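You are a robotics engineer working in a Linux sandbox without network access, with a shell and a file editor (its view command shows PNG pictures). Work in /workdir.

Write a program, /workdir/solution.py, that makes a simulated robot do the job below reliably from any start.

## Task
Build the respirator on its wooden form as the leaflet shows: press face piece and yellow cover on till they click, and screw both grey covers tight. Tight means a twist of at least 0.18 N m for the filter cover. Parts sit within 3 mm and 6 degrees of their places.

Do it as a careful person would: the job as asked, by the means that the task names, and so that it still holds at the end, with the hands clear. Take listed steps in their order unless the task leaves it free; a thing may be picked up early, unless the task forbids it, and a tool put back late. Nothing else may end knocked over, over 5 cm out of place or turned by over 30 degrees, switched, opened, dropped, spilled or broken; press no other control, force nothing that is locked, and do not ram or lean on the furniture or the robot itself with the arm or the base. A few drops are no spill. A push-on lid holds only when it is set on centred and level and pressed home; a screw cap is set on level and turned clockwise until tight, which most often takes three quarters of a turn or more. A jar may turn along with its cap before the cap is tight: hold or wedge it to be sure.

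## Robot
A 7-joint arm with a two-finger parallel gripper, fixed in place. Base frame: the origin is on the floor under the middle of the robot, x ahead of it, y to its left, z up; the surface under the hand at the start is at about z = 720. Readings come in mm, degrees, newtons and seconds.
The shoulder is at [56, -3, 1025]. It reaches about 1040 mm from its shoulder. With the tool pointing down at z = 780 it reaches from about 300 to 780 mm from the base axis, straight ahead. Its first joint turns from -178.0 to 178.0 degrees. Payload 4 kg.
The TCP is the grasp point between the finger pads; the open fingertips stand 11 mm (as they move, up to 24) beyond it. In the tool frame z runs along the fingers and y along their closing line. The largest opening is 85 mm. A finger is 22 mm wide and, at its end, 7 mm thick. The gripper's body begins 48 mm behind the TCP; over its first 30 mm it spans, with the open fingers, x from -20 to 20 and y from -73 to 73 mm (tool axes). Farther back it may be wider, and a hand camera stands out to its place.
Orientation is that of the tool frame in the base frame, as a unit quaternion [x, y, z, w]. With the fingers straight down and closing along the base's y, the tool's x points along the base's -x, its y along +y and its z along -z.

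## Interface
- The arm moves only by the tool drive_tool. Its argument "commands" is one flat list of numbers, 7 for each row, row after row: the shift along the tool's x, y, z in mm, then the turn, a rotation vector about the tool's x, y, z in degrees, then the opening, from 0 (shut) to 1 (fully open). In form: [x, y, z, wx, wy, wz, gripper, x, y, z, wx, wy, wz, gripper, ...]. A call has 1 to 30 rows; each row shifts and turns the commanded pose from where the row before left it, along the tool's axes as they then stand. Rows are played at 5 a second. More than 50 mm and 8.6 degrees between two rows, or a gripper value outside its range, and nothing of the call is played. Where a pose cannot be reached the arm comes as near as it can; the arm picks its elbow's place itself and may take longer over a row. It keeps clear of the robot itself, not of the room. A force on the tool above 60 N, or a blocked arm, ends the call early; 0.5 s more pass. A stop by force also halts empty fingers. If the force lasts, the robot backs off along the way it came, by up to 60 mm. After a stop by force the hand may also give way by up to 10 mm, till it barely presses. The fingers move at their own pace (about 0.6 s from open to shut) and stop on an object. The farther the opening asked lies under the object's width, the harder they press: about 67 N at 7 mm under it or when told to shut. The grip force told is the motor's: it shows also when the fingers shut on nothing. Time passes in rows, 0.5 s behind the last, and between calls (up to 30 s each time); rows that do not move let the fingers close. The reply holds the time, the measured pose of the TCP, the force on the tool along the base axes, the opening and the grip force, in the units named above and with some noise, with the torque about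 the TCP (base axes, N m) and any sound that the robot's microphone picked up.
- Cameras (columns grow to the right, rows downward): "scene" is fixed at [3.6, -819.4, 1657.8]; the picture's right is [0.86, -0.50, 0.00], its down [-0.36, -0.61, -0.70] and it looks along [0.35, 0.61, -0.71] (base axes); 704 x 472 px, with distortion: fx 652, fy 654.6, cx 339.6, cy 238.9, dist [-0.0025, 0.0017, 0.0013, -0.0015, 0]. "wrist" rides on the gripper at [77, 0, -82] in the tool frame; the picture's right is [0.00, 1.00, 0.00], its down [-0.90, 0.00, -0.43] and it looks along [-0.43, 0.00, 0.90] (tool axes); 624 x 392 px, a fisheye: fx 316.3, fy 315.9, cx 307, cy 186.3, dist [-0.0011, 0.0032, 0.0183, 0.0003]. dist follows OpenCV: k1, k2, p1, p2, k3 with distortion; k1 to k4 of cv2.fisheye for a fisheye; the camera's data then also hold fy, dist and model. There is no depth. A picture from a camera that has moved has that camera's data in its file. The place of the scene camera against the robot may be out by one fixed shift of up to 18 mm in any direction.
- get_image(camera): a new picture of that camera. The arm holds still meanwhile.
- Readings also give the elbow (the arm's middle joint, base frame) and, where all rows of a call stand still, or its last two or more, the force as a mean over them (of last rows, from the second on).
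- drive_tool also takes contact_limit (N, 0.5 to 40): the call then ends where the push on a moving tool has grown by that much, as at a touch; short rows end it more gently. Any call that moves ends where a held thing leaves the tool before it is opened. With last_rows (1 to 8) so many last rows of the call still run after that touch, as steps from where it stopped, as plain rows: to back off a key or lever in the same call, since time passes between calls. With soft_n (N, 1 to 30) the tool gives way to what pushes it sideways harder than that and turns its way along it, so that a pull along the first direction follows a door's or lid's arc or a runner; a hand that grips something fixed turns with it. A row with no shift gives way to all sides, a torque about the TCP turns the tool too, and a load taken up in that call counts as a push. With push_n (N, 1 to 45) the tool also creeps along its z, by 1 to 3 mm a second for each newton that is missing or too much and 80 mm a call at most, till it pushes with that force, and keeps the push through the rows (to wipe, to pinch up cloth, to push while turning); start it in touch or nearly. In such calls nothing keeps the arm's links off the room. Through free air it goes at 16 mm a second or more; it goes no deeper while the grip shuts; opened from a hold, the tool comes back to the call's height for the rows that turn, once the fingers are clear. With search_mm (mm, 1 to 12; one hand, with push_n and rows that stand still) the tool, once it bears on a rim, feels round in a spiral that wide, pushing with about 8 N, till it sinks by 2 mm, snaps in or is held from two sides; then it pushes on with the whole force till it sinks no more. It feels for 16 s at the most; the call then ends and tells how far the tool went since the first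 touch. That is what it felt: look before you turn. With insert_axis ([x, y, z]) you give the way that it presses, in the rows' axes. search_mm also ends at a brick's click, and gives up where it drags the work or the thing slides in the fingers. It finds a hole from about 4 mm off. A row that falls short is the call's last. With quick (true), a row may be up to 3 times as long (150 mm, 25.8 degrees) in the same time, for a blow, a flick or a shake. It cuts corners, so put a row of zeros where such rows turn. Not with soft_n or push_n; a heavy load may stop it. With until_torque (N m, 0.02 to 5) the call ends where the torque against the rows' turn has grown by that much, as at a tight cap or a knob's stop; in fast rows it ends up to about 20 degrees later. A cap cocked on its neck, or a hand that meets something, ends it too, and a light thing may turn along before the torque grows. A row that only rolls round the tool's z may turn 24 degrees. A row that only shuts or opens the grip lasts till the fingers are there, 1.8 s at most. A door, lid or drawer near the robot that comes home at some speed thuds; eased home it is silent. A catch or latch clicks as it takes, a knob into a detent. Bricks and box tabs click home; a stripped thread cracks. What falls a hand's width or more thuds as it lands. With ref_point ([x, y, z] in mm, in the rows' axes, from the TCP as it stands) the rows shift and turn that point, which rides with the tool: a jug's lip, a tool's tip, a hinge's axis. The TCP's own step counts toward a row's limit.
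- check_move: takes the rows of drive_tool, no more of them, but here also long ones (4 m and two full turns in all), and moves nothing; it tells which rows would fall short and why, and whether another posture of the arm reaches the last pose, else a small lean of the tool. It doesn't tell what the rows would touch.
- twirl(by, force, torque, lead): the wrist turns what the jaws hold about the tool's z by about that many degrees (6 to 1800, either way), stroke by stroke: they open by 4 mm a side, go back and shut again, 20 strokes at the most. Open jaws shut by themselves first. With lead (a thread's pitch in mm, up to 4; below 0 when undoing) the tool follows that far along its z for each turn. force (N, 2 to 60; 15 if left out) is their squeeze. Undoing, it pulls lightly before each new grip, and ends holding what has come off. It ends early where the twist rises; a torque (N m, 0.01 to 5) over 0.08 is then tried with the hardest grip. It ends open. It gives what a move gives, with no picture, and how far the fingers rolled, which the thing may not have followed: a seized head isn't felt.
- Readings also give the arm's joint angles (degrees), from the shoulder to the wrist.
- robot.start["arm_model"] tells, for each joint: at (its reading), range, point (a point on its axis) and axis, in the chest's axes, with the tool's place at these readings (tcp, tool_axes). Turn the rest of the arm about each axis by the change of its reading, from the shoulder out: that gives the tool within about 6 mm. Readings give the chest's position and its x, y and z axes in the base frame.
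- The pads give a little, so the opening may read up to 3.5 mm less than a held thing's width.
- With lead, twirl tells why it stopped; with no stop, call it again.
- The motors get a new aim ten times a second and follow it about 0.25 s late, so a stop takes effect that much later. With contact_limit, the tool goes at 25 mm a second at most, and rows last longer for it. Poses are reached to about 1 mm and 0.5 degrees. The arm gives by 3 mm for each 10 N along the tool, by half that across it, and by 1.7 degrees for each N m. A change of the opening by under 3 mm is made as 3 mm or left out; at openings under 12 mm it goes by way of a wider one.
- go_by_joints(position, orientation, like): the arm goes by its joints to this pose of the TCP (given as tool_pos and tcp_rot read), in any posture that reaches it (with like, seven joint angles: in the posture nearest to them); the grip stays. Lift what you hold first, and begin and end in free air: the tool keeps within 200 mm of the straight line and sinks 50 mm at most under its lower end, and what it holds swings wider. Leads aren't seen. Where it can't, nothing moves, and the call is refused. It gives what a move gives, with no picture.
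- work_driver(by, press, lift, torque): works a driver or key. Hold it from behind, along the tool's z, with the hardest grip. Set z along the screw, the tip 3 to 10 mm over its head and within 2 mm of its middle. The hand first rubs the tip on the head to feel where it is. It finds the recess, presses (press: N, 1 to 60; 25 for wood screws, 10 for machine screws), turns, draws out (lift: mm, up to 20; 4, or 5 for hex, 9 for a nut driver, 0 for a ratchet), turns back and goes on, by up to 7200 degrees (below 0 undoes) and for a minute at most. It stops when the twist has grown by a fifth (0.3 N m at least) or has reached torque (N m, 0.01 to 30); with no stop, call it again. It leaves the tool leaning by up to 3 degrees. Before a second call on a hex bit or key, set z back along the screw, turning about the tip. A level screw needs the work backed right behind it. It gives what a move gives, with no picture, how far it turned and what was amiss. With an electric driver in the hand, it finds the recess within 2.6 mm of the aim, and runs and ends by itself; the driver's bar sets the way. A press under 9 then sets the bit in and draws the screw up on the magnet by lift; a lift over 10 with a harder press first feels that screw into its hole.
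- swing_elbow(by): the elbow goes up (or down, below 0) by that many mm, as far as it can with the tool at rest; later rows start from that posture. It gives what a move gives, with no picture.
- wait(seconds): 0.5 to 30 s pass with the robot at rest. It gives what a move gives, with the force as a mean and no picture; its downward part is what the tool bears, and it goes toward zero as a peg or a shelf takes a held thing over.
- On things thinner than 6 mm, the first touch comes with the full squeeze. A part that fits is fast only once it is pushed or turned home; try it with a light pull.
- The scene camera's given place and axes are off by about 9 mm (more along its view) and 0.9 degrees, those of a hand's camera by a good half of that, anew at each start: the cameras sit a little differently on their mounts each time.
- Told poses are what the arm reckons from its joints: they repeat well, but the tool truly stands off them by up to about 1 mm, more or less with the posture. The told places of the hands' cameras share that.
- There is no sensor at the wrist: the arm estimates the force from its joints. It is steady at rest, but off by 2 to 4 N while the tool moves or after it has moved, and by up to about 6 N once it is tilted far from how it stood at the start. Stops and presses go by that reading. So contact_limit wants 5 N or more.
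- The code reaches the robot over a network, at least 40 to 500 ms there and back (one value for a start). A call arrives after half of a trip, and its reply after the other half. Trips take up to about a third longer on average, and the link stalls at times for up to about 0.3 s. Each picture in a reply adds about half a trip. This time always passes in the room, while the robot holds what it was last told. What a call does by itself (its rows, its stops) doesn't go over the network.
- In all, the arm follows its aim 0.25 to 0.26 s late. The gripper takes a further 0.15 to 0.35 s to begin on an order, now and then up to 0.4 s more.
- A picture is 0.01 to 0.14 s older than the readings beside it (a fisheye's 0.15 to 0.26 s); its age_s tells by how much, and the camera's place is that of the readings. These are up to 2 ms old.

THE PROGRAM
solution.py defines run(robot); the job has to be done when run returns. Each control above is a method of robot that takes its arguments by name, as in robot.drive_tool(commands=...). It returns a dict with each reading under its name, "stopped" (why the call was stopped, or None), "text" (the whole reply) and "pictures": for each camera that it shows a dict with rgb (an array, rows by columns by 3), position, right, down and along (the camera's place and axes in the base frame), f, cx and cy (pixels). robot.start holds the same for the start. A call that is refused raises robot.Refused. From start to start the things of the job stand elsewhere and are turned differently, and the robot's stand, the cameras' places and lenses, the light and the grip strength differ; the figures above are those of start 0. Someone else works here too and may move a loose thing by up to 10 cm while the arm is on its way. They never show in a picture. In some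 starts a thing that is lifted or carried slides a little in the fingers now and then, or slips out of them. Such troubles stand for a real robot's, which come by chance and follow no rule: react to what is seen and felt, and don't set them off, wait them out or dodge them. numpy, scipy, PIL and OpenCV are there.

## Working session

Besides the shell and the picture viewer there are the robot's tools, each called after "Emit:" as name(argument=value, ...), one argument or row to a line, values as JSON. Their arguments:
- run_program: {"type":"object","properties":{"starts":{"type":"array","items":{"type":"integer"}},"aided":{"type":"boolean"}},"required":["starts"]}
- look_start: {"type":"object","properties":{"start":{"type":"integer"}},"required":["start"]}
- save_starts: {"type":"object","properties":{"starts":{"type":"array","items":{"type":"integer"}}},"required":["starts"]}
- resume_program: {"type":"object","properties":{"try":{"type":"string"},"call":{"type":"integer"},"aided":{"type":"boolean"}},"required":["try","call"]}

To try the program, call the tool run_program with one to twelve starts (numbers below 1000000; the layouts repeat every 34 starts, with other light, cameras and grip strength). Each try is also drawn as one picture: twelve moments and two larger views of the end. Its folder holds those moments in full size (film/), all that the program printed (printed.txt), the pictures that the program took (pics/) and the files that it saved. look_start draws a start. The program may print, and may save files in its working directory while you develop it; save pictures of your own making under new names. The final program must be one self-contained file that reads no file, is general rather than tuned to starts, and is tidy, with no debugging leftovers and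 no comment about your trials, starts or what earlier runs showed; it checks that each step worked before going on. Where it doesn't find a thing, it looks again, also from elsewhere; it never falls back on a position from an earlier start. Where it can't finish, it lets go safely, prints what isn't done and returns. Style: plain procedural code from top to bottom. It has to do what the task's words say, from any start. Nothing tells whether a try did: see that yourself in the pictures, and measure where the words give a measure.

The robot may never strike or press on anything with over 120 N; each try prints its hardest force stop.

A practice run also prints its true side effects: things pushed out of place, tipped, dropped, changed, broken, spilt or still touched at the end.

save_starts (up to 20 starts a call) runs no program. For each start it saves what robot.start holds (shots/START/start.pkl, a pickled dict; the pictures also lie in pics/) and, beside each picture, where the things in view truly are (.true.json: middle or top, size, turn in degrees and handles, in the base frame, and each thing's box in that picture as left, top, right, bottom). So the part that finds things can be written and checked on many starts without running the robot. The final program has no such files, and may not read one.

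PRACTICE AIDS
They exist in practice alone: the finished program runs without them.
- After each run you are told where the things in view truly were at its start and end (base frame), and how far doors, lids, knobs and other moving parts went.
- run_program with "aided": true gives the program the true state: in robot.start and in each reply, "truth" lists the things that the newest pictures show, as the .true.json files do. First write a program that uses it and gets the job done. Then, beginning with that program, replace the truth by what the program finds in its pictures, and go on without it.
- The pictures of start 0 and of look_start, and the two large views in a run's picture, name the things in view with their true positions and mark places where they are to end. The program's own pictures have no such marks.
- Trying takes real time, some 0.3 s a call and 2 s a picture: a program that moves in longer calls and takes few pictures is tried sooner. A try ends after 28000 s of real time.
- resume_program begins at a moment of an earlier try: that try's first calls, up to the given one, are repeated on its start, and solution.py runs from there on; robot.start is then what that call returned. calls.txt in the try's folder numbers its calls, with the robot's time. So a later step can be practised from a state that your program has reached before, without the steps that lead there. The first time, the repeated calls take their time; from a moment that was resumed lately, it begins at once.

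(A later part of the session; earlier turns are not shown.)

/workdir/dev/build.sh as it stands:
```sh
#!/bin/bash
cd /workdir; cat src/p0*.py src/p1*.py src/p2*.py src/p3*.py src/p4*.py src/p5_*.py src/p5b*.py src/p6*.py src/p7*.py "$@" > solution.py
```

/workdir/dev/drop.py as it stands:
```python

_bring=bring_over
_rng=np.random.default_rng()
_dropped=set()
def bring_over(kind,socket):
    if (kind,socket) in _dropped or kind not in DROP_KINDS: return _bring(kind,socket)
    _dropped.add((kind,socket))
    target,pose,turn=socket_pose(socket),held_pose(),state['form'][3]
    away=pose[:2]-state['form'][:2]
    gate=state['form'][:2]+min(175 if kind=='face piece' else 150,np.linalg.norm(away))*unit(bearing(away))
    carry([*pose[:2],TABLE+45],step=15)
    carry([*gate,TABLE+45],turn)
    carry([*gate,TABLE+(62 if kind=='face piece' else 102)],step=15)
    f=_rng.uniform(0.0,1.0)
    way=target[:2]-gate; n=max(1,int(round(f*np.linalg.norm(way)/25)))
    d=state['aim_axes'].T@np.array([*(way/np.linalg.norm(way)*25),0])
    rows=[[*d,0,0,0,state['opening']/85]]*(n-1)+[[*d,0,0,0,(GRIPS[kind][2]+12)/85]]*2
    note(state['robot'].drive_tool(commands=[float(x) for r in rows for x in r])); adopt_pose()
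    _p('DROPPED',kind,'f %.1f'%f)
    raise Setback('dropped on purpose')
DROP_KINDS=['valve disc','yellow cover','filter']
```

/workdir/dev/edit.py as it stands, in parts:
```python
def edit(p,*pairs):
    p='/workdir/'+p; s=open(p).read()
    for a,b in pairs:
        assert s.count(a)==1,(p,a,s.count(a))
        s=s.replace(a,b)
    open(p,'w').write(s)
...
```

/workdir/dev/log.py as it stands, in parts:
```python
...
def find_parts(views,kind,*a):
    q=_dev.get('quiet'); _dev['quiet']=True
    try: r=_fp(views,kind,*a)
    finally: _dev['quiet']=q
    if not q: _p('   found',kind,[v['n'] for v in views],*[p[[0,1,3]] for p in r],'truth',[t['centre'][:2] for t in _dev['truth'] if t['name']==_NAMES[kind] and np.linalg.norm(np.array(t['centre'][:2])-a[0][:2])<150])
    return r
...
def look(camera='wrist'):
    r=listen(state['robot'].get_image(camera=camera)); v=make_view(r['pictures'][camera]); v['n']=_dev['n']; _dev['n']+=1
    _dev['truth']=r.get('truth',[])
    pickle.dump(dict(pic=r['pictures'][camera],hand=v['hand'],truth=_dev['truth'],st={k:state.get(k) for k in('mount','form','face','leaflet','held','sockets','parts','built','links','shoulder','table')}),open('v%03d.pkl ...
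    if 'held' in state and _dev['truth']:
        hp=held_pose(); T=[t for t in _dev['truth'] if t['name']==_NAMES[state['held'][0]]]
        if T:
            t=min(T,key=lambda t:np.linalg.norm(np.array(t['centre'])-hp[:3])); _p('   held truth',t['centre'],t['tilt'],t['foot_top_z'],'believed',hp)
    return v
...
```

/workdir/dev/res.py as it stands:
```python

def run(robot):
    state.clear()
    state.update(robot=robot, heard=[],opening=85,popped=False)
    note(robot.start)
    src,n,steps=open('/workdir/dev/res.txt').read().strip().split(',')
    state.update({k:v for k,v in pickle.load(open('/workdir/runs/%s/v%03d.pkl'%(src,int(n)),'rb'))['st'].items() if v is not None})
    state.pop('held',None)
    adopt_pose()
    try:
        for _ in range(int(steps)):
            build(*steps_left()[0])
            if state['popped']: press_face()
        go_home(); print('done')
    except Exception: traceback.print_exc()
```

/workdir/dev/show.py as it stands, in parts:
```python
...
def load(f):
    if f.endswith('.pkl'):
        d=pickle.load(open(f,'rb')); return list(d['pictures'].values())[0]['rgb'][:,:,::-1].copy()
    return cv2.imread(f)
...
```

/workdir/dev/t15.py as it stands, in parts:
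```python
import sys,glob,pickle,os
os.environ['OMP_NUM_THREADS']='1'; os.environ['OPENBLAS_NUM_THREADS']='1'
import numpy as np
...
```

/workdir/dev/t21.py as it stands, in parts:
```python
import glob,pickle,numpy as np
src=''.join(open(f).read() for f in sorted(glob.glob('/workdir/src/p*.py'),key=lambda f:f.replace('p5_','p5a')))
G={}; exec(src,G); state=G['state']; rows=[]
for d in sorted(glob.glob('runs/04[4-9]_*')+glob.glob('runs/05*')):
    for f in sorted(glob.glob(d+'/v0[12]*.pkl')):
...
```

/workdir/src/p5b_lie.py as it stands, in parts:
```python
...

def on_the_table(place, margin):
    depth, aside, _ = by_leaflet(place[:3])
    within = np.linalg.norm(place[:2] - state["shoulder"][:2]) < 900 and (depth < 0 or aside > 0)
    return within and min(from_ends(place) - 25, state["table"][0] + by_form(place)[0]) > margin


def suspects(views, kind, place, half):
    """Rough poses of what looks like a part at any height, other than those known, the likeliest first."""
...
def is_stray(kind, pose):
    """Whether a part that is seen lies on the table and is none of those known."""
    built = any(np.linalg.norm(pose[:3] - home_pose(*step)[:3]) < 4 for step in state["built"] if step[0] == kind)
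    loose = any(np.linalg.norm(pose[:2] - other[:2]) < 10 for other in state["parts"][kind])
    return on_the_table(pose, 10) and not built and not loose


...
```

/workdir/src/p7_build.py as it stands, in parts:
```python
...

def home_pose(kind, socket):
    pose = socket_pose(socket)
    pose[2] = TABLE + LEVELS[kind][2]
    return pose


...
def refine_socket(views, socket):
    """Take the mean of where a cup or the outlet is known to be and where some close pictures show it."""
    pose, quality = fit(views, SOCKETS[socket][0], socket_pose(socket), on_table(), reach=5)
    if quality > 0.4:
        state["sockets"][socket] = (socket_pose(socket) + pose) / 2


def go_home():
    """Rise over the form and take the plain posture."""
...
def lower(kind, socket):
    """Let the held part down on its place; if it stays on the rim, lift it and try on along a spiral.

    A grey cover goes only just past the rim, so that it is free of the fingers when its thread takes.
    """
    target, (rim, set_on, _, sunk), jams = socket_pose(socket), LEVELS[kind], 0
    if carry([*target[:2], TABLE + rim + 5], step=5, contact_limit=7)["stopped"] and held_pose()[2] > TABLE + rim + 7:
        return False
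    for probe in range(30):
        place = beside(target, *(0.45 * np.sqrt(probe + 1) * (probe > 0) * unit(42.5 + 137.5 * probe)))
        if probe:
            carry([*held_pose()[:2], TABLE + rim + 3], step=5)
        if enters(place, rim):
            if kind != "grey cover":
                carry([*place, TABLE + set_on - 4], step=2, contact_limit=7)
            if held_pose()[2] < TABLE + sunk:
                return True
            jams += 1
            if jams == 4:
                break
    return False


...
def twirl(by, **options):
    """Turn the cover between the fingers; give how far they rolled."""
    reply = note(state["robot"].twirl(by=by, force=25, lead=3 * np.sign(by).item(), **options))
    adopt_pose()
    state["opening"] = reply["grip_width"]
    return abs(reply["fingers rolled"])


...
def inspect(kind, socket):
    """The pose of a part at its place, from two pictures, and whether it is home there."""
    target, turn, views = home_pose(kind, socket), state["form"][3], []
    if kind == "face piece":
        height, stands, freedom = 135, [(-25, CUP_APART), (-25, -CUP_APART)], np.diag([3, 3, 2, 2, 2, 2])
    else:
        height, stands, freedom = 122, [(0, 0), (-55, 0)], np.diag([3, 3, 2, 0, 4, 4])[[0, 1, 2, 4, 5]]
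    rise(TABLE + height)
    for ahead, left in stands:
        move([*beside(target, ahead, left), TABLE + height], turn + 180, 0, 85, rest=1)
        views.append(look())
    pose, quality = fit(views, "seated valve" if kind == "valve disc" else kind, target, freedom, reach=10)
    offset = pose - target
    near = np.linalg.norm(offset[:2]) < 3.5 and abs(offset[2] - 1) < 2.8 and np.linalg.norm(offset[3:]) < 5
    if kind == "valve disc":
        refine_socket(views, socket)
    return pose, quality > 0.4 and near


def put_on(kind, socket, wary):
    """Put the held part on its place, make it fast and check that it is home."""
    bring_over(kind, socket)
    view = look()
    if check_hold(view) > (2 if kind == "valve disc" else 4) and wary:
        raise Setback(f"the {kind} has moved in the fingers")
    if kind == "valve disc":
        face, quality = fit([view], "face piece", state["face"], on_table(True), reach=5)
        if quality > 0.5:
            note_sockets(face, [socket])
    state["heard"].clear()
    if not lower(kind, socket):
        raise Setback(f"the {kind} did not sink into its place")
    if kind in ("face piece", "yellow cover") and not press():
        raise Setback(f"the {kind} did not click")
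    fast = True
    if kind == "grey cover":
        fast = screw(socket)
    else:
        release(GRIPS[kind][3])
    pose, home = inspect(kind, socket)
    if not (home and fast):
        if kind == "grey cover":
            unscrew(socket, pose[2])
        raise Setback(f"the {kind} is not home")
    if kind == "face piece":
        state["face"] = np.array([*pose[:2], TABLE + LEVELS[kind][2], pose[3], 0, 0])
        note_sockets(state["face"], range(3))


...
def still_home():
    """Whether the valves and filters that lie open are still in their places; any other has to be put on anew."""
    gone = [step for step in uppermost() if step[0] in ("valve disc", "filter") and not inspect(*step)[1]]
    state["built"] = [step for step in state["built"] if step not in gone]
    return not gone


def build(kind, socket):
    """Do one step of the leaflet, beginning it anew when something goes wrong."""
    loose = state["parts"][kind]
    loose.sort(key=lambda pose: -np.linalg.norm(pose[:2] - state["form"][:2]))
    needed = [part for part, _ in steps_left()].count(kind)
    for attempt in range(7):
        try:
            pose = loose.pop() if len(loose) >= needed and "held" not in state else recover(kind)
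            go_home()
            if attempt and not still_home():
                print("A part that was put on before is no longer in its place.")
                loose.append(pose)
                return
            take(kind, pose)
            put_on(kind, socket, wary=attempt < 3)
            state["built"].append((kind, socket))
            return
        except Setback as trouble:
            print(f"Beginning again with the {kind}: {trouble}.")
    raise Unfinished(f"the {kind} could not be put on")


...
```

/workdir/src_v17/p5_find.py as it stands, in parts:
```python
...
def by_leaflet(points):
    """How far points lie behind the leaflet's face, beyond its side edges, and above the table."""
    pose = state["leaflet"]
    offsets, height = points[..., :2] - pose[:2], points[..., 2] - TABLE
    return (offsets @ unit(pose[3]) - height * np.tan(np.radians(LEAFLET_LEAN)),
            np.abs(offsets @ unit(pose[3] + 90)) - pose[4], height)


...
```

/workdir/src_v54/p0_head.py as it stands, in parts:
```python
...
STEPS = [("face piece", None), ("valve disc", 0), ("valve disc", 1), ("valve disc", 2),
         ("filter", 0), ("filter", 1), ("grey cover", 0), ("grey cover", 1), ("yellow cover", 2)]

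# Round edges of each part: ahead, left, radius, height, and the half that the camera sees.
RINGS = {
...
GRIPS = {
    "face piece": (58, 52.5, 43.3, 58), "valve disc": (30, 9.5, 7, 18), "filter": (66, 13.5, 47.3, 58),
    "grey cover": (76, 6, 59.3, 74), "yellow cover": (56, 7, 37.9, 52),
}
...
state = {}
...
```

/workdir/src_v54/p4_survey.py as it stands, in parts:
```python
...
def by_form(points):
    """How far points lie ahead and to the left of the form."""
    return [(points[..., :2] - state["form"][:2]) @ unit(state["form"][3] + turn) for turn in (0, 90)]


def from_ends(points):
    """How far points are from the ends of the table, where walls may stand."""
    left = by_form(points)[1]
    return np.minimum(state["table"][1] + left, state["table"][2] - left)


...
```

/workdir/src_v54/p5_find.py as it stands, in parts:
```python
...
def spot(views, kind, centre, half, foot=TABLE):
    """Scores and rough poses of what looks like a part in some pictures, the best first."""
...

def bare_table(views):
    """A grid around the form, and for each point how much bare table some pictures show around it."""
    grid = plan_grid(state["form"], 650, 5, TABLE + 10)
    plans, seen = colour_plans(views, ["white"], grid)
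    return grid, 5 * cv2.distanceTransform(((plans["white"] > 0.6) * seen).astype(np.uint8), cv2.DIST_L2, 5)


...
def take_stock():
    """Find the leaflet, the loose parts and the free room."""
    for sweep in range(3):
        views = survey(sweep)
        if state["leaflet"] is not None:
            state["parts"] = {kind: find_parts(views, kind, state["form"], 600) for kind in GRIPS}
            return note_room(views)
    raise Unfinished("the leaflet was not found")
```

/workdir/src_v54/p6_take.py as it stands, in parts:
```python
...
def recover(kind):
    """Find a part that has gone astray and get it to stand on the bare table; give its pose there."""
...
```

```bash
cd /workdir && python3 - <<'E'
import sys; sys.path.insert(0,'dev')
from edit import edit
edit('src/p5_find.py',
('''            state["parts"] = {kind: find_parts(views, kind, state["form"], 600) for kind in GRIPS}
''','''            found = {kind: find_parts(views, kind, state["form"], 600) for kind in GRIPS}
            state["parts"] = {kind: [pose for pose in found[kind] if on_the_table(pose)] for kind in GRIPS}
'''),
('''def bare_table(views):''','''def on_the_table(place, margin=10):
    """Whether a place lies on the table, within reach and not behind the leaflet."""
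    depth, aside, _ = by_leaflet(place[:3])
    within = np.linalg.norm(place[:2] - state["shoulder"][:2]) < 900 and (depth < 0 or aside > 0)
    return within and min(from_ends(place) - 25, state["table"][0] + by_form(place)[0]) > margin


def bare_table(views):'''))
edit('src/p5b_lie.py',('''def on_the_table(place, margin):
    depth, aside, _ = by_leaflet(place[:3])
    within = np.linalg.norm(place[:2] - state["shoulder"][:2]) < 900 and (depth < 0 or aside > 0)
    return within and min(from_ends(place) - 25, state["table"][0] + by_form(place)[0]) > margin


''',''),("return on_the_table(pose, 10) and not built","return on_the_table(pose) and not built"))
edit('dev/res.py',("    state.pop('held',None)\n","    state.pop('held',None)\n    state['parts']={k:[p for p in v if on_the_table(p)] for k,v in state['parts'].items()}\n"))
E
dev/build.sh dev/log.py dev/res.py
```

```text
(no output)
```

Emit:
resume_program(
  try="056_start141",
  call=78,
  aided=true,
)

```text
start 141: the program ran to its end; ended at 309 s after 118 calls; force stops 0; side effects: none; picture: runs/058_start141/film.png
truly, at the start (base frame, mm): valve disc middle [361.0, 566.0, 729.0], turned -174.0 degrees; valve disc middle [680.0, 391.0, 729.0], turned -93.0 degrees; valve disc middle [452.0, 270.0, 729.0], turned -41.0 degrees; pleated filter middle [729.0, 236.0, 731.0], turned -18.0 degrees; pleated filter middle [652.0, 318.0, 731.0], turned -175.0 degrees; respirator face piece middle [251.0, 500.0, 751.0], turned -34.0 degrees; filter cover middle [365.0, 299.0, 732.0], turned 65.0 degrees; filter cover middle [552.0, 264.0, 732.0], turned -20.0 degrees; outlet cover middle [585.0, 530.0, 731.0], turned -75.0 degrees
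truly, at the end (base frame, mm): valve disc middle [361.0, 566.0, 729.0], turned -174.0 degrees; valve disc middle [680.0, 391.0, 729.0], turned -93.0 degrees; valve disc middle [473.0, 464.0, 788.0], turned 119.0 degrees; pleated filter middle [729.0, 236.0, 731.0], turned -18.0 degrees; pleated filter middle [652.0, 318.0, 731.0], turned -175.0 degrees; respirator face piece middle [501.0, 430.0, 764.0], turned -45.0 degrees; filter cover middle [365.0, 299.0, 732.0], turned 65.0 degrees; filter cover middle [552.0, 264.0, 732.0], turned -20.0 degrees; outlet cover middle [585.0, 530.0, 731.0], turned -75.0 degrees; respirator leaflet middle [758.0, 619.0, 853.0], turned -46.0 degrees; glove pack middle [735.0, 127.0, 739.0], turned 44.0 degrees
done
```

```bash
cd /workdir && dev/L runs/058_start141/log.txt 170 | head -14; echo "056_start144,78,1" > dev/res.txt
```

```text
 143.5 EXAMINE valve disc 4 guess [434.1 347.9 736. ] got (([433. , 348.6, 729.1]), 'tilt 173') truth ([434.0, 348.0, 729.0], 180)
 143.5 plan_righting [valve disc,[ 433.9 348. 738. 0. -93.1 -146.3],arr,[]] -> [[424.9 346.9 752.7],187.54,-30,26.92,34,20]
 157.2 width valve disc 20.8 28.9
 170.3 touch valve disc -45.6
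 173.2 set_down [26.92] -> [290.6 422.6 720. 127.1 0. 0. ]
 201.7 EXAMINE valve disc 11 guess [291.8 415.8 724. ] got (([289.4, 414.8, 729.2]), 'tilt 116') truth ([290.0, 415.0, 728.0], 118)
 201.7 plan_righting [valve disc,[295.5 420.2 733.1 0. 76.1 -87.2],arr,[[[424.9 346.9 752.7],187.54]]] -> [[283.6 409.8 747.6],-138.90,-45,40.00,34,20]
 219.4 width valve disc 20.8 28.7
 233.7 touch valve disc -52.0
 236.3 set_down [40.00] -> [208.6 499.4 720. 72.4 0. 0. ]
 266.8 EXAMINE valve disc 18 guess [206.8 499.6 724. ] got (([207.8, 499.6, 730. ]), 'tilt 0') truth ([208.0, 500.0, 729.0], 0)
 266.8 recover [valve disc] -> [207.8 499.6 720. 0. 0. 0. ]
 285.7 width valve disc 6.5 28.4
 292.0 check_hold [{}] -> 0.42
```

Emit:
resume_program(
  try="056_start144",
  call=347,
  aided=true,
)

```text
start 144: the program ran to its end; ended at 828 s after 129 calls; force stops 0; side effects: none; picture: runs/059_start144/film.png
truly, at the start (base frame, mm): valve disc middle [395.0, 328.0, 729.0], turned 10.0 degrees; valve disc middle [470.0, 424.0, 729.0], turned -139.0 degrees; valve disc middle [442.0, 506.0, 729.0], turned 25.0 degrees; pleated filter middle [679.0, 128.0, 731.0], turned 10.0 degrees; pleated filter middle [582.0, 51.0, 731.0], turned 102.0 degrees; respirator face piece middle [305.0, 415.0, 751.0], turned 150.0 degrees; filter cover middle [383.0, 241.0, 732.0], turned -128.0 degrees; filter cover middle [457.0, 66.0, 732.0], turned 89.0 degrees; outlet cover middle [725.0, 67.0, 731.0], turned -70.0 degrees; glove pack middle [771.0, -49.0, 739.0], turned 44.0 degrees; thermometer box middle [841.0, -120.0, 740.0], turned 46.0 degrees
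truly, at the end (base frame, mm): valve disc middle [502.0, 219.0, 788.0], turned 86.0 degrees; valve disc middle [570.0, 226.0, 788.0], turned 159.0 degrees; valve disc middle [432.0, 365.0, 729.0], turned -45.0 degrees; pleated filter middle [679.0, 128.0, 731.0], turned 10.0 degrees; pleated filter middle [582.0, 51.0, 731.0], turned 102.0 degrees; respirator face piece middle [537.0, 254.0, 764.0], turned -45.0 degrees; filter cover middle [383.0, 241.0, 732.0], turned -128.0 degrees; filter cover middle [457.0, 66.0, 732.0], turned 89.0 degrees; outlet cover middle [725.0, 67.0, 731.0], turned -70.0 degrees; respirator leaflet middle [788.0, 394.0, 853.0], turned -51.0 degrees; glove pack middle [771.0, -49.0, 739.0], turned 44.0 degrees
truly, parts that move: brown carton left bottom flap turns from 90 (shut) to 0 (open) degrees: 0 at the start, 0 to 0 on the way, 0 at the end; brown carton left wall turns from 90 (shut) to 0 (open) degrees: 2 at the start, 2 to 2 on the way, 2 at the end; brown carton left top flap turns from 90 (shut) to 0 (open) degrees: 0 at the start, 0 to 0 on the way, 0 at the end; brown carton front bottom flap turns from 90 (shut) to 0 (open) degrees: 0 at the start, 0 to 0 on the way, 0 at the end
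done
```

```bash
cd /workdir && dev/L runs/059_start144/log.txt 200 | head -24; grep -E "suspects|how_it" runs/059_start144/log.txt | cut -c1-200
```

```text
 719.6 EXAMINE valve disc 25 guess [506.8 287.2 812.3] got (([500.5, 278.6, 797.3]), 'tilt 36') truth ([508.0, 288.0, 788.0], 0)
 719.6 plan_righting [valve disc,[497.4 274.3 790.1 0. -29.4 21.6],arr,[]] -> [[506.9 287.2 817.8],233.68,25,-11.50,30,7]
 735.4 width valve disc 6.8 41.5
 746.0 touch valve disc -53.4
 749.3 set_down [-11.50] -> [426.6 364.9 720. -48.4 0. 0. ]
 779.4 EXAMINE valve disc 32 guess [430.8 365.9 724. ] got (([429.3, 365.8, 732. ]), 'tilt 6') truth ([429.0, 365.0, 730.0], 8)
 779.4 recover [valve disc] -> [430.2 366. 720. 0. 0. 0. ]
 804.1 width valve disc 6.5 40.6
 808.8 check_hold [{}] -> 1.18
 814.6 probe valve disc -0.20 0.10 [0.1 0.4] [0.9, -0.1, 0.4]
 816.4 touch valve disc -0.1
 816.4 lower [valve disc,2] -> True
 824.0 inspect [valve disc,2] -> [[501.4 219.6 781. 45.2 -0.7 0.9],True]
 824.0 placed truth [502.0, 219.0, 788.0] 0 [779.0, 797.0]
 622.5 suspects [[{},{},{}],valve disc,[498.1 246.1 890.5],260] -> []
 646.7 suspects [[{},{},{},{},{},{},{}],valve disc,[498.1 246.1 890.5],800] -> []
 673.3 suspects [[{},{},{},{},{},{},{}],valve disc,[498.1 246.1 890.5],800] -> []
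 701.6 suspects [[{},{},{},{},{},{},{}],valve disc,[498.1 246.1 890.5],800] -> []
 719.6 how_it_lies [[{},{},{}],valve disc,[506.8 287.2 812.3 45.1 0. 0. ]] -> [[497.4 274.3 790.1 0. -29.4 21.6],1.38]
 766.0 suspects [[{},{},{}],valve disc,[415.8 363.4 791.5],260] -> [[430.8 365.9 724. 0. 0. 0. ],[583.3 205.9 748. 0. 0. 0. ],[598.3 185.9 712. 0. 0. 0. ]]
 779.4 how_it_lies [[{},{},{}],valve disc,[430.8 365.9 724. 0. 0. 0. ]] -> [[430.2 366. 723. 0. 1. -5.8],1.51]
```

```bash
cd /workdir && python3 - <<'E'
import sys; sys.path.insert(0,'dev')
from edit import edit
edit('src/p7_build.py',
('''            pose = loose.pop() if len(loose) >= needed and "held" not in state else recover(kind)
            go_home()
            if attempt and not still_home():
''','''            astray = len(loose) < needed or "held" in state
            pose = recover(kind) if astray else loose.pop()
            go_home()
            if (astray or attempt) and not still_home():
'''))
E
echo "056_start144,78,3" > dev/res.txt; dev/build.sh dev/log.py dev/res.py
```

```text
(no output)
```

Emit:
resume_program(
  try="056_start144",
  call=347,
  aided=true,
)

```text
start 144: the program ran to its end; ended at 980 s after 226 calls; force stops 0; side effects: none; picture: runs/060_start144/film.png
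truly, at the start (base frame, mm): valve disc middle [395.0, 328.0, 729.0], turned 10.0 degrees; valve disc middle [470.0, 424.0, 729.0], turned -139.0 degrees; valve disc middle [442.0, 506.0, 729.0], turned 25.0 degrees; pleated filter middle [679.0, 128.0, 731.0], turned 10.0 degrees; pleated filter middle [582.0, 51.0, 731.0], turned 102.0 degrees; respirator face piece middle [305.0, 415.0, 751.0], turned 150.0 degrees; filter cover middle [383.0, 241.0, 732.0], turned -128.0 degrees; filter cover middle [457.0, 66.0, 732.0], turned 89.0 degrees; outlet cover middle [725.0, 67.0, 731.0], turned -70.0 degrees; glove pack middle [771.0, -49.0, 739.0], turned 44.0 degrees; thermometer box middle [841.0, -120.0, 740.0], turned 46.0 degrees
truly, at the end (base frame, mm): valve disc middle [456.0, 412.0, 729.0], turned 121.0 degrees; valve disc middle [570.0, 226.0, 788.0], turned 159.0 degrees; valve disc middle [502.0, 220.0, 788.0], turned 43.0 degrees; pleated filter middle [507.0, 288.0, 794.0], turned 53.0 degrees; pleated filter middle [570.0, 226.0, 794.0], turned 141.0 degrees; respirator face piece middle [537.0, 254.0, 764.0], turned -45.0 degrees; filter cover middle [383.0, 241.0, 732.0], turned -128.0 degrees; filter cover middle [457.0, 66.0, 732.0], turned 89.0 degrees; outlet cover middle [725.0, 67.0, 731.0], turned -70.0 degrees; respirator leaflet middle [788.0, 394.0, 853.0], turned -51.0 degrees; glove pack middle [771.0, -49.0, 739.0], turned 44.0 degrees
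truly, parts that move: brown carton left bottom flap turns from 90 (shut) to 0 (open) degrees: 0 at the start, 0 to 0 on the way, 0 at the end; brown carton left wall turns from 90 (shut) to 0 (open) degrees: 2 at the start, 2 to 2 on the way, 2 at the end; brown carton left top flap turns from 90 (shut) to 0 (open) degrees: 0 at the start, 0 to 0 on the way, 0 at the end; brown carton front bottom flap turns from 90 (shut) to 0 (open) degrees: 0 at the start, 0 to 0 on the way, 0 at the end
done
```

```bash
cd /workdir; dev/L runs/060_start144/log.txt 200 | head -50; grep -n "fit seated valve" runs/060_start144/log.txt | cut -c1-200; grep -n "astray" src/p7_build.py solution.py
```

```text
 721.5 EXAMINE valve disc 25 guess [506.8 287.2 812.3] got (([500.5, 278.6, 797.3]), 'tilt 36') truth ([508.0, 288.0, 788.0], 0)
 721.5 plan_righting [valve disc,[497.4 274.3 790.1 0. -29.4 21.6],arr,[]] -> [[506.9 287.2 817.8],233.68,25,-11.50,30,7]
 738.3 width valve disc 6.8 41.4
 749.0 touch valve disc -53.5
 752.4 set_down [-11.50] -> [461.9 389.7 720. 50.8 0. 0. ]
 785.3 EXAMINE valve disc 32 guess [458.4 395. 712. ] got (([459.7, 392.3, 731.3]), 'tilt 9') truth ([461.0, 392.0, 730.0], 8)
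 785.3 plan_righting [valve disc,[459.1 393.6 722.5 0. 8.5 4. ],arr,[[[506.9 287.2 817.8],233.68]]] -> [[461.4 388.7 754.2],-64.92,-10,-0.63,30,7]
 801.6 width valve disc 6.8 41.4
 812.2 touch valve disc -58.3
 815.3 set_down [-0.63] -> [406.5 339.8 720. -10.6 0. 0. ]
 848.0 EXAMINE valve disc 39 guess [405.9 338.9 712. ] got (([405.9, 338.9, 730.7]), 'tilt 0') truth ([407.0, 339.0, 729.0], 0)
 848.0 recover [valve disc] -> [405.9 338.9 720. 0. 0. 0. ]
 860.0 inspect [valve disc,0] -> [[507.3 287.3 782.3 45.1 0.5 3. ],True]
 860.0 placed truth [570.0, 226.0, 788.0] 0 [779.0, 797.0]
 864.7 inspect [valve disc,1] -> [[569.4 225.8 780.9 45.6 -0.6 1.4],True]
 864.7 placed truth [570.0, 226.0, 788.0] 0 [779.0, 797.0]
 878.2 width valve disc 6.5 41.3
 882.7 check_hold [{}] -> 0.49
 888.5 probe valve disc -0.10 0.10 [-0. 0.1] [-0.6, 0.0, 0.2]
 890.4 touch valve disc -0.5
 890.4 lower [valve disc,2] -> True
 898.1 inspect [valve disc,2] -> [[501.2 219.6 780.9 45.2 -0.8 0.9],True]
 898.1 placed truth [502.0, 220.0, 788.0] 0 [779.0, 797.0]
 914.7 width filter 47.5 41.2
 922.4 check_hold [{}] -> 1.14
 927.7 probe filter -0.20 0.10 [-0.2 0.3] [1.1, 1.0, -0.4]
 930.2 touch filter 0.1
 930.2 lower [filter,0] -> True
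 937.5 inspect [filter,0] -> [[507.1 287.9 783.7 45.1 0.5 -1. ],True]
 937.5 placed truth [507.0, 288.0, 794.0] 0 [783.0, 805.0]
 953.6 width filter 47.5 41.9
 960.4 check_hold [{}] -> 1.00
 965.8 probe filter -0.50 -0.10 [ 0.1 -0. ] [0.8, 2.0, -0.2]
 968.2 touch filter 0.2
 968.2 lower [filter,1] -> True
 975.6 inspect [filter,1] -> [[569.4 226.1 783.7 45.6 0.6 0.7],True]
 975.6 placed truth [570.0, 226.0, 794.0] 0 [783.0, 805.0]
31: 860.0    fit seated valve view [42, 43] d [0.5 0.  3.  0.  0.5 3. ] q 0.55
35: 864.7    fit seated valve view [44, 45] d [ 0.3  0.3  1.6  0.  -0.6  1.4] q 0.88
54: 898.1    fit seated valve view [49, 50] d [-0.1  0.3  1.6  0.  -0.8  0.9] q 0.87
src/p7_build.py:234:            astray = len(loose) < needed or "held" in state
src/p7_build.py:235:            pose = recover(kind) if astray else loose.pop()
src/p7_build.py:237:            if (astray or attempt) and not still_home():
solution.py:1292:    """Find a part that has gone astray and get it to stand on the bare table; give its pose there."""
solution.py:1539:            astray = len(loose) < needed or "held" in state
solution.py:1540:            pose = recover(kind) if astray else loose.pop()
solution.py:1542:            if (astray or attempt) and not still_home():
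```

```bash
cd /workdir && cat > dev/t22.py <<'E'
import sys,glob,pickle,os,re
os.environ['OMP_NUM_THREADS']='1'; os.environ['OPENBLAS_NUM_THREADS']='1'
import numpy as np
from multiprocessing import Pool
src=''.join(open(f).read() for f in sorted(glob.glob('/workdir/src/p*.py'),key=lambda f:f.replace('p5_','p5a')))
G={}; exec(src,G); state=G['state']; G['cv2'].setNumThreads(1)
def job(d):
    out=[]; last=None
    for line in open(d+'/log.txt'):
        m=re.search(r'fit (seated valve|filter|yellow cover|grey cover) view \[(\d+), (\d+)\].* q ([\d.]+)',line)
        if m: last=m
        m=re.search(r'inspect \[(valve disc|filter|yellow cover|grey cover),(\d)\].*(True|False)',line)
        if m and last:
            views=[]
            for n in map(int,last.group(2,3)):
                e=pickle.load(open(d+'/v%03d.pkl'%n,'rb')); state.clear(); state.update(e['st']); state['at'],state['axes'],w=e['hand']; state['reply']={'grip_width':w}
                views.append(G['make_view'](e['pic']))
            kind=m.group(1); t=G['home_pose'](kind,int(m.group(2)))
            f=[s for s,p in G['spot'](views,kind,t,50,t[2]) if np.linalg.norm(p[:2]-t[:2])<8]
            out.append((kind,max(f,default=0),float(last.group(4)),m.group(3),d[5:],m.group(2)))
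    return out
ds=[d for d in sorted(glob.glob('runs/04[4-9]_*')+glob.glob('runs/0[56]*')) if os.path.exists(d+'/log.txt')]
with Pool(2) as p: R=sum(p.map(job,ds),[])
for k in ('valve disc','filter','yellow cover','grey cover'):
    r=sorted([x for x in R if x[0]==k],key=lambda x:x[1]); print(k,len(r),'median %.2f'%np.median([x[1] for x in r]))
    for x in r[:9]: print('   colour %.2f q %.2f'%x[1:3],*x[3:])
E
timeout 560 python3 dev/t22.py
```

```text
valve disc 224 median 1.00
   colour 0.00 q 0.59 False 054_start121 2
   colour 0.00 q 0.52 False 054_start136 2
   colour 0.00 q 0.54 False 054_start140 2
   colour 0.00 q 0.55 True 060_start144 0
   colour 0.96 q 0.82 True 054_start121 2
   colour 0.97 q 0.75 True 056_start143 2
   colour 0.97 q 0.71 True 056_start143 2
   colour 0.98 q 0.81 True 054_start121 2
   colour 0.98 q 0.80 True 056_start146 2
filter 118 median 0.99
   colour 0.00 q 0.47 False 054_start137 1
   colour 0.00 q 0.28 False 054_start139 1
   colour 0.97 q 0.79 True 053_start87 0
   colour 0.97 q 0.84 True 046_start83 0
   colour 0.97 q 0.84 True 046_start80 0
   colour 0.97 q 0.80 True 046_start77 0
   colour 0.97 q 0.75 True 053_start120 0
   colour 0.97 q 0.85 True 053_start117 0
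   colour 0.97 q 0.87 True 047_start105 1
yellow cover 51 median 0.85
   colour 0.79 q 0.88 True 053_start111 2
   colour 0.79 q 0.87 True 047_start110 2
   colour 0.80 q 0.84 True 046_start84 2
   colour 0.80 q 0.84 True 053_start117 2
   colour 0.80 q 0.82 True 045_start72 2
   colour 0.80 q 0.87 True 053_start119 2
   colour 0.80 q 0.86 True 056_start142 2
   colour 0.81 q 0.84 True 046_start78 2
   colour 0.81 q 0.87 True 053_start120 2
grey cover 104 median 0.49
   colour 0.39 q 0.78 True 045_start72 1
   colour 0.41 q 0.77 True 046_start84 1
   colour 0.41 q 0.76 True 046_start77 1
   colour 0.41 q 0.84 True 047_start84 1
   colour 0.42 q 0.78 True 054_start140 1
   colour 0.42 q 0.81 True 047_start110 1
   colour 0.43 q 0.78 True 046_start77 0
   colour 0.44 q 0.79 True 045_start72 0
   colour 0.44 q 0.79 True 054_start139 0
```

```bash
cd /workdir && python3 - <<'E'
import sys; sys.path.insert(0,'dev')
from edit import edit
edit('src/p7_build.py',
('''    if kind == "valve disc":
        refine_socket(views, socket)
    return pose, quality > 0.4 and near
''','''    there = kind not in LAID_IN or any(score > 0.5 and np.linalg.norm(seen[:2] - target[:2]) < 8
                                       for score, seen in spot(views, kind, target, 50, target[2]))
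    if kind == "valve disc":
        refine_socket(views, socket)
    return pose, quality > 0.4 and near and there
'''),
('''if step[0] in ("valve disc", "filter") and not inspect''','''if step[0] in LAID_IN and not inspect'''))
edit('src/p0_head.py',
('''("grey cover", 1), ("yellow cover", 2)]
''','''("grey cover", 1), ("yellow cover", 2)]
LAID_IN = ("valve disc", "filter")
'''))
E
dev/build.sh dev/log.py dev/res.py; cat dev/res.txt
```

```text
056_start144,78,3
```

Emit:
resume_program(
  try="056_start144",
  call=347,
  aided=true,
)

```text
start 144: the program ran to its end; ended at 994 s after 225 calls; force stops 0; side effects: none; picture: runs/061_start144/film.png
truly, at the start (base frame, mm): valve disc middle [395.0, 328.0, 729.0], turned 10.0 degrees; valve disc middle [470.0, 424.0, 729.0], turned -139.0 degrees; valve disc middle [442.0, 506.0, 729.0], turned 25.0 degrees; pleated filter middle [679.0, 128.0, 731.0], turned 10.0 degrees; pleated filter middle [582.0, 51.0, 731.0], turned 102.0 degrees; respirator face piece middle [305.0, 415.0, 751.0], turned 150.0 degrees; filter cover middle [383.0, 241.0, 732.0], turned -128.0 degrees; filter cover middle [457.0, 66.0, 732.0], turned 89.0 degrees; outlet cover middle [725.0, 67.0, 731.0], turned -70.0 degrees; glove pack middle [771.0, -49.0, 739.0], turned 44.0 degrees; thermometer box middle [841.0, -120.0, 740.0], turned 46.0 degrees
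truly, at the end (base frame, mm): valve disc middle [508.0, 287.0, 788.0], turned 121.0 degrees; valve disc middle [570.0, 226.0, 788.0], turned 159.0 degrees; valve disc middle [502.0, 219.0, 788.0], turned -16.0 degrees; pleated filter middle [679.0, 128.0, 731.0], turned 10.0 degrees; pleated filter middle [582.0, 51.0, 731.0], turned 102.0 degrees; respirator face piece middle [537.0, 254.0, 764.0], turned -45.0 degrees; filter cover middle [383.0, 241.0, 732.0], turned -128.0 degrees; filter cover middle [457.0, 66.0, 732.0], turned 89.0 degrees; outlet cover middle [725.0, 67.0, 731.0], turned -70.0 degrees; respirator leaflet middle [788.0, 394.0, 853.0], turned -51.0 degrees; glove pack middle [771.0, -49.0, 739.0], turned 44.0 degrees
truly, parts that move: brown carton left bottom flap turns from 90 (shut) to 0 (open) degrees: 0 at the start, 0 to 0 on the way, 0 at the end; brown carton left wall turns from 90 (shut) to 0 (open) degrees: 2 at the start, 2 to 2 on the way, 2 at the end; brown carton left top flap turns from 90 (shut) to 0 (open) degrees: 0 at the start, 0 to 0 on the way, 0 at the end; brown carton front bottom flap turns from 90 (shut) to 0 (open) degrees: 0 at the start, 0 to 0 on the way, 0 at the end
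A part that was put on before is no longer in its place.
done
```

```bash
cd /workdir && sed -i "s/^DROP_KINDS=.*/DROP_KINDS=['valve disc','grey cover','face piece']/" dev/drop.py && dev/build.sh dev/log.py dev/drop.py
```

```text
(no output)
```

Emit:
run_program(
  starts=[147,148,149,150,151,152],
  aided=true,
)

```text
start 147: the program ran to its end; ended at 1637 s after 911 calls; force stops 0; side effects: none; picture: runs/062_start147/film.png
truly, at the start (base frame, mm): valve disc middle [593.0, 228.0, 729.0], turned -54.0 degrees; valve disc middle [647.0, -130.0, 729.0], turned -170.0 degrees; valve disc middle [655.0, 55.0, 729.0], turned 162.0 degrees; pleated filter middle [644.0, -350.0, 731.0], turned -139.0 degrees; pleated filter middle [324.0, -243.0, 731.0], turned -25.0 degrees; respirator face piece middle [407.0, 106.0, 751.0], turned -91.0 degrees; filter cover middle [483.0, -273.0, 732.0], turned 48.0 degrees; filter cover middle [342.0, -347.0, 732.0], turned 173.0 degrees; outlet cover middle [322.0, -29.0, 731.0], turned -26.0 degrees
truly, at the end (base frame, mm): valve disc middle [460.0, -99.0, 788.0], turned -61.0 degrees; pleated filter middle [512.0, -144.0, 794.0], turned -106.0 degrees; pleated filter middle [513.0, -55.0, 794.0], turned 17.0 degrees; respirator face piece middle [509.0, -100.0, 764.0], turned -91.0 degrees; filter cover middle [512.0, -56.0, 796.0], turned 109.0 degrees; filter cover middle [594.0, -319.0, 750.0], turned -120.0 degrees; outlet cover middle [322.0, -29.0, 731.0], turned -26.0 degrees; respirator leaflet middle [812.0, -22.0, 853.0], turned -87.0 degrees
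truly, parts that move: brown carton left top flap turns from 90 (shut) to 0 (open) degrees: 0 at the start, 0 to 0 on the way, 0 at the end; brown carton left wall turns from 90 (shut) to 0 (open) degrees: 2 at the start, 2 to 2 on the way, 2 at the end; brown carton front top flap turns from 90 (shut) to 0 (open) degrees: 0 at the start, 0 to 0 on the way, 0 at the end; brown carton left bottom flap turns from 90 (shut) to 0 (open) degrees: 0 at the start, 0 to 0 on the way, 0 at the end; brown carton front bottom flap turns from 90 (shut) to 0 (open) degrees: 0 at the start, 0 to 0 on the way, 0 at the end
Beginning again with the face piece: dropped on purpose.
Beginning again with the valve disc: dropped on purpose.
Beginning again with the valve disc: dropped on purpose.
Beginning again with the valve disc: dropped on purpose.
Beginning again with the grey cover: dropped on purpose.
Beginning again with the grey cover: dropped on purpose.
While setting the grey cover up: the fingers met something on the way down to the grey cover.
Stopped: the grey cover is out of reach. Not put on: grey cover, yellow cover.
mount [ 5.8 -6.3 -9.7 -0.9 -0.2 -0.2] form [ 510.  -100.1   -0.1]

start 148: the program ran to its end; ended at 1178 s after 680 calls; force stops 0; side effects: rp cover1 on the floor; picture: runs/062_start148/film.png
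truly, at the start (base frame, mm): valve disc middle [377.0, 488.0, 729.0], turned 146.0 degrees; valve disc middle [517.0, 461.0, 729.0], turned -44.0 degrees; valve disc middle [276.0, 282.0, 729.0], turned 93.0 degrees; pleated filter middle [418.0, 97.0, 731.0], turned -134.0 degrees; pleated filter middle [579.0, 291.0, 731.0], turned -46.0 degrees; respirator face piece middle [248.0, 460.0, 751.0], turned -42.0 degrees; filter cover middle [663.0, 192.0, 732.0], turned -8.0 degrees; filter cover middle [351.0, 210.0, 732.0], turned 69.0 degrees; outlet cover middle [474.0, 176.0, 731.0], turned -179.0 degrees; respirator leaflet middle [679.0, 520.0, 853.0], turned -38.0 degrees; glove pack middle [665.0, 57.0, 739.0], turned 44.0 degrees
truly, at the end (base frame, mm): valve disc middle [396.0, 326.0, 788.0], turned 108.0 degrees; pleated filter middle [464.0, 330.0, 794.0], turned -103.0 degrees; pleated filter middle [402.0, 394.0, 794.0], turned -31.0 degrees; respirator face piece middle [430.0, 360.0, 764.0], turned -45.0 degrees; filter cover middle [663.0, 192.0, 732.0], turned -8.0 degrees; filter cover middle [-367.0, -1622.0, 30.0], turned 55.0 degrees; outlet cover middle [474.0, 176.0, 731.0], turned -179.0 degrees; glove pack middle [665.0, 57.0, 739.0], turned 44.0 degrees; thermometer box middle [735.0, -14.0, 740.0], turned 46.0 degrees; respirator leaflet middle [679.0, 520.0, 853.0], turned -38.0 degrees; brown carton left top flap middle [896.0, -87.0, 728.0], turned to 0.0 degrees (shut 90.0, open 0.0); brown carton left wall middle [838.0, -145.0, 728.0], turned to 2.0 degrees (shut 90.0, open 0.0); brown carton front top flap middle [924.0, -109.0, 722.0], turned to 0.0 degrees (shut 90.0, open 0.0); brown carton left bottom flap middle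 [780.0, -203.0, 728.0], turned to 0.0 degrees (shut 90.0, open 0.0); brown carton middle [863.0, -170.0, 722.0], turned -45.0 degrees
truly, parts that move: brown carton left top flap turns from 90 (shut) to 0 (open) degrees: 0 at the start, 0 to 0 on the way, 0 at the end; brown carton left wall turns from 90 (shut) to 0 (open) degrees: 2 at the start, 2 to 2 on the way, 2 at the end; brown carton left bottom flap turns from 90 (shut) to 0 (open) degrees: 0 at the start, 0 to 0 on the way, 0 at the end; brown carton front top flap turns from 90 (shut) to 0 (open) degrees: 0 at the start, 0 to 0 on the way, 0 at the end; brown carton front bottom flap turns from 90 (shut) to 0 (open) degrees: 0 at the start, 0 to 0 on the way, 0 at the end
Beginning again with the face piece: dropped on purpose.
Beginning again with the valve disc: dropped on purpose.
Beginning again with the valve disc: dropped on purpose.
Beginning again with the valve disc: dropped on purpose.
Beginning again with the grey cover: dropped on purpose.
Stopped: a grey cover is missing. Not put on: grey cover, grey cover, yellow cover.
mount [-0.4 -1.6 -5.1 -0.1  0.2  0.1] form [431.2 360.4  45. ]

start 149: the program ran to its end; ended at 1749 s after 935 calls; force stops 0; side effects: none; picture: runs/062_start149/film.png
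truly, at the start (base frame, mm): valve disc middle [373.0, 529.0, 729.0], turned 73.0 degrees; valve disc middle [500.0, 497.0, 729.0], turned 125.0 degrees; valve disc middle [425.0, 249.0, 729.0], turned 13.0 degrees; pleated filter middle [535.0, 141.0, 731.0], turned -74.0 degrees; pleated filter middle [687.0, 345.0, 731.0], turned -19.0 degrees; respirator face piece middle [334.0, 366.0, 751.0], turned -26.0 degrees; filter cover middle [708.0, 209.0, 732.0], turned -108.0 degrees; filter cover middle [670.0, 69.0, 732.0], turned -149.0 degrees; outlet cover middle [614.0, 410.0, 731.0], turned -61.0 degrees; respirator leaflet middle [762.0, 476.0, 853.0], turned -45.0 degrees
truly, at the end (base frame, mm): valve disc middle [502.0, 290.0, 788.0], turned 68.0 degrees; pleated filter middle [569.0, 295.0, 794.0], turned -46.0 degrees; pleated filter middle [508.0, 359.0, 794.0], turned -73.0 degrees; respirator face piece middle [536.0, 325.0, 764.0], turned -45.0 degrees; filter cover middle [508.0, 358.0, 796.0], turned 98.0 degrees; filter cover middle [570.0, 296.0, 796.0], turned 96.0 degrees; outlet cover middle [502.0, 290.0, 790.0], turned -53.0 degrees; respirator leaflet middle [770.0, 482.0, 853.0], turned -47.0 degrees; glove pack middle [771.0, 23.0, 739.0], turned 44.0 degrees
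truly, parts that move: brown carton left wall turns from 90 (shut) to 0 (open) degrees: 2 at the start, 2 to 2 on the way, 2 at the end; brown carton left bottom flap turns from 90 (shut) to 0 (open) degrees: 0 at the start, 0 to 0 on the way, 0 at the end; brown carton front bottom flap turns from 90 (shut) to 0 (open) degrees: 0 at the start, 0 to 0 on the way, 0 at the end; brown carton left top flap turns from 90 (shut) to 0 (open) degrees: 0 at the start, 0 to 0 on the way, 0 at the end; brown carton front top flap turns from 90 (shut) to 0 (open) degrees: 0 at the start, 0 to 0 on the way, 0 at the end
Beginning again with the face piece: dropped on purpose.
Beginning again with the valve disc: dropped on purpose.
Beginning again with the valve disc: dropped on purpose.
Beginning again with the valve disc: dropped on purpose.
Beginning again with the grey cover: dropped on purpose.
Beginning again with the grey cover: dropped on purpose.
While setting the grey cover up: the fingers met something on the way down to the grey cover.
The respirator is built.
mount [-1.9 -0.  -4.4 -0.   0.3 -0.3] form [537.3 325.7  45.1]

start 150: the program ran to its end; ended at 2223 s after 1171 calls; force stops 0; side effects: none; picture: runs/062_start150/film.png
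truly, at the start (base frame, mm): valve disc middle [392.0, 513.0, 729.0], turned -166.0 degrees; valve disc middle [638.0, 445.0, 729.0], turned 47.0 degrees; valve disc middle [397.0, 258.0, 729.0], turned -133.0 degrees; pleated filter middle [599.0, 147.0, 731.0], turned -3.0 degrees; pleated filter middle [406.0, 184.0, 731.0], turned 131.0 degrees; respirator face piece middle [282.0, 414.0, 751.0], turned 107.0 degrees; filter cover middle [689.0, 227.0, 732.0], turned 140.0 degrees; filter cover middle [673.0, 392.0, 732.0], turned 52.0 degrees; outlet cover middle [573.0, 33.0, 731.0], turned 106.0 degrees; glove pack middle [735.0, 57.0, 739.0], turned 44.0 degrees
truly, at the end (base frame, mm): valve disc middle [466.0, 326.0, 788.0], turned 124.0 degrees; pleated filter middle [535.0, 330.0, 794.0], turned 27.0 degrees; pleated filter middle [472.0, 394.0, 794.0], turned 147.0 degrees; respirator face piece middle [501.0, 360.0, 764.0], turned -45.0 degrees; filter cover middle [534.0, 331.0, 796.0], turned -119.0 degrees; filter cover middle [472.0, 393.0, 796.0], turned -151.0 degrees; outlet cover middle [466.0, 326.0, 790.0], turned 146.0 degrees; respirator leaflet middle [636.0, 641.0, 853.0], turned -44.0 degrees; glove pack middle [735.0, 57.0, 739.0], turned 44.0 degrees
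truly, parts that move: brown carton left bottom flap turns from 90 (shut) to 0 (open) degrees: 0 at the start, 0 to 0 on the way, 0 at the end; brown carton left wall turns from 90 (shut) to 0 (open) degrees: 2 at the start, 2 to 2 on the way, 2 at the end; brown carton front bottom flap turns from 90 (shut) to 0 (open) degrees: 0 at the start, 0 to 0 on the way, 0 at the end; brown carton left top flap turns from 90 (shut) to 0 (open) degrees: 0 at the start, 0 to 0 on the way, 0 at the end
Beginning again with the face piece: the face piece slipped out of the fingers.
Beginning again with the valve disc: dropped on purpose.
Beginning again with the valve disc: the valve disc slipped out of the fingers.
Beginning again with the valve disc: dropped on purpose.
While setting the valve disc up: the valve disc slipped out of the fingers.
Beginning again with the grey cover: dropped on purpose.
While setting the grey cover up: the fingers did not shut on the grey cover.
Beginning again with the grey cover: dropped on purpose.
While setting the grey cover up: the fingers met something on the way down to the grey cover.
While setting the grey cover up: the fingers met something on the way down to the grey cover.
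The respirator is built.
mount [ 6.8 -3.2 -8.1 -0.5  0.2 -0.5] form [501.8 360.1  45. ]

start 151: the program ran to its end; ended at 1440 s after 736 calls; force stops 0; side effects: none; picture: runs/062_start151/film.png
truly, at the start (base frame, mm): valve disc middle [186.0, 622.0, 729.0], turned -109.0 degrees; valve disc middle [485.0, 683.0, 729.0], turned -45.0 degrees; valve disc middle [361.0, 533.0, 729.0], turned -26.0 degrees; pleated filter middle [498.0, 234.0, 731.0], turned -81.0 degrees; pleated filter middle [425.0, 157.0, 731.0], turned 172.0 degrees; respirator face piece middle [224.0, 487.0, 751.0], turned -41.0 degrees; filter cover middle [598.0, 170.0, 732.0], turned 175.0 degrees; filter cover middle [335.0, 288.0, 732.0], turned -46.0 degrees; outlet cover middle [609.0, 343.0, 731.0], turned 17.0 degrees
truly, at the end (base frame, mm): valve disc middle [431.0, 361.0, 788.0], turned 145.0 degrees; pleated filter middle [438.0, 429.0, 794.0], turned -62.0 degrees; pleated filter middle [499.0, 366.0, 794.0], turned -166.0 degrees; respirator face piece middle [466.0, 395.0, 764.0], turned -45.0 degrees; filter cover middle [499.0, 366.0, 796.0], turned 154.0 degrees; filter cover middle [437.0, 429.0, 796.0], turned -121.0 degrees; outlet cover middle [431.0, 361.0, 790.0], turned 30.0 degrees; respirator leaflet middle [722.0, 567.0, 853.0], turned -41.0 degrees; glove pack middle [700.0, 92.0, 739.0], turned 44.0 degrees
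truly, parts that move: brown carton front bottom flap turns from 90 (shut) to 0 (open) degrees: 0 at the start, 0 to 0 on the way, 0 at the end
Beginning again with the face piece: dropped on purpose.
Beginning again with the valve disc: dropped on purpose.
Beginning again with the valve disc: dropped on purpose.
Beginning again with the valve disc: dropped on purpose.
Beginning again with the grey cover: dropped on purpose.
Beginning again with the grey cover: the grey cover slipped out of the fingers.
The respirator is built.
mount [-2.2  0.8  3.1 -0.3 -0.7 -0.1] form [466.6 396.3  45. ]

start 152: the program ran to its end; ended at 1546 s after 824 calls; force stops 0; side effects: none; picture: runs/062_start152/film.png
truly, at the start (base frame, mm): valve disc middle [427.0, -36.0, 729.0], turned 166.0 degrees; valve disc middle [644.0, -188.0, 729.0], turned -37.0 degrees; valve disc middle [519.0, -301.0, 729.0], turned -39.0 degrees; pleated filter middle [361.0, -192.0, 731.0], turned 141.0 degrees; pleated filter middle [406.0, -424.0, 731.0], turned -116.0 degrees; respirator face piece middle [470.0, 116.0, 751.0], turned 60.0 degrees; filter cover middle [610.0, -290.0, 732.0], turned 115.0 degrees; filter cover middle [335.0, -293.0, 732.0], turned -119.0 degrees; outlet cover middle [435.0, -339.0, 731.0], turned 53.0 degrees; respirator leaflet middle [799.0, -70.0, 853.0], turned -91.0 degrees
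truly, at the end (base frame, mm): valve disc middle [460.0, -150.0, 788.0], turned -169.0 degrees; pleated filter middle [512.0, -106.0, 794.0], turned 176.0 degrees; pleated filter middle [511.0, -194.0, 794.0], turned -65.0 degrees; respirator face piece middle [509.0, -150.0, 764.0], turned -91.0 degrees; filter cover middle [512.0, -106.0, 796.0], turned 69.0 degrees; filter cover middle [512.0, -194.0, 796.0], turned -32.0 degrees; outlet cover middle [460.0, -150.0, 790.0], turned 96.0 degrees; respirator leaflet middle [799.0, -70.0, 853.0], turned -91.0 degrees; glove pack middle [460.0, -530.0, 739.0], turned -1.0 degrees
truly, parts that move: brown carton left top flap turns from 90 (shut) to 0 (open) degrees: 0 at the start, 0 to 0 on the way, 0 at the end; brown carton left wall turns from 90 (shut) to 0 (open) degrees: 2 at the start, 2 to 2 on the way, 2 at the end; brown carton left bottom flap turns from 90 (shut) to 0 (open) degrees: 0 at the start, 0 to 0 on the way, 0 at the end; brown carton front bottom flap turns from 90 (shut) to 0 (open) degrees: 0 at the start, 0 to 0 on the way, 0 at the end
Beginning again with the face piece: dropped on purpose.
Beginning again with the valve disc: dropped on purpose.
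Beginning again with the valve disc: dropped on purpose.
Beginning again with the valve disc: dropped on purpose.
Beginning again with the grey cover: dropped on purpose.
Beginning again with the grey cover: dropped on purpose.
The respirator is built.
mount [ 0.5 -3.3 -0.3 -0.2 -0.  -0. ] form [ 509.9 -150.4    0. ]
```

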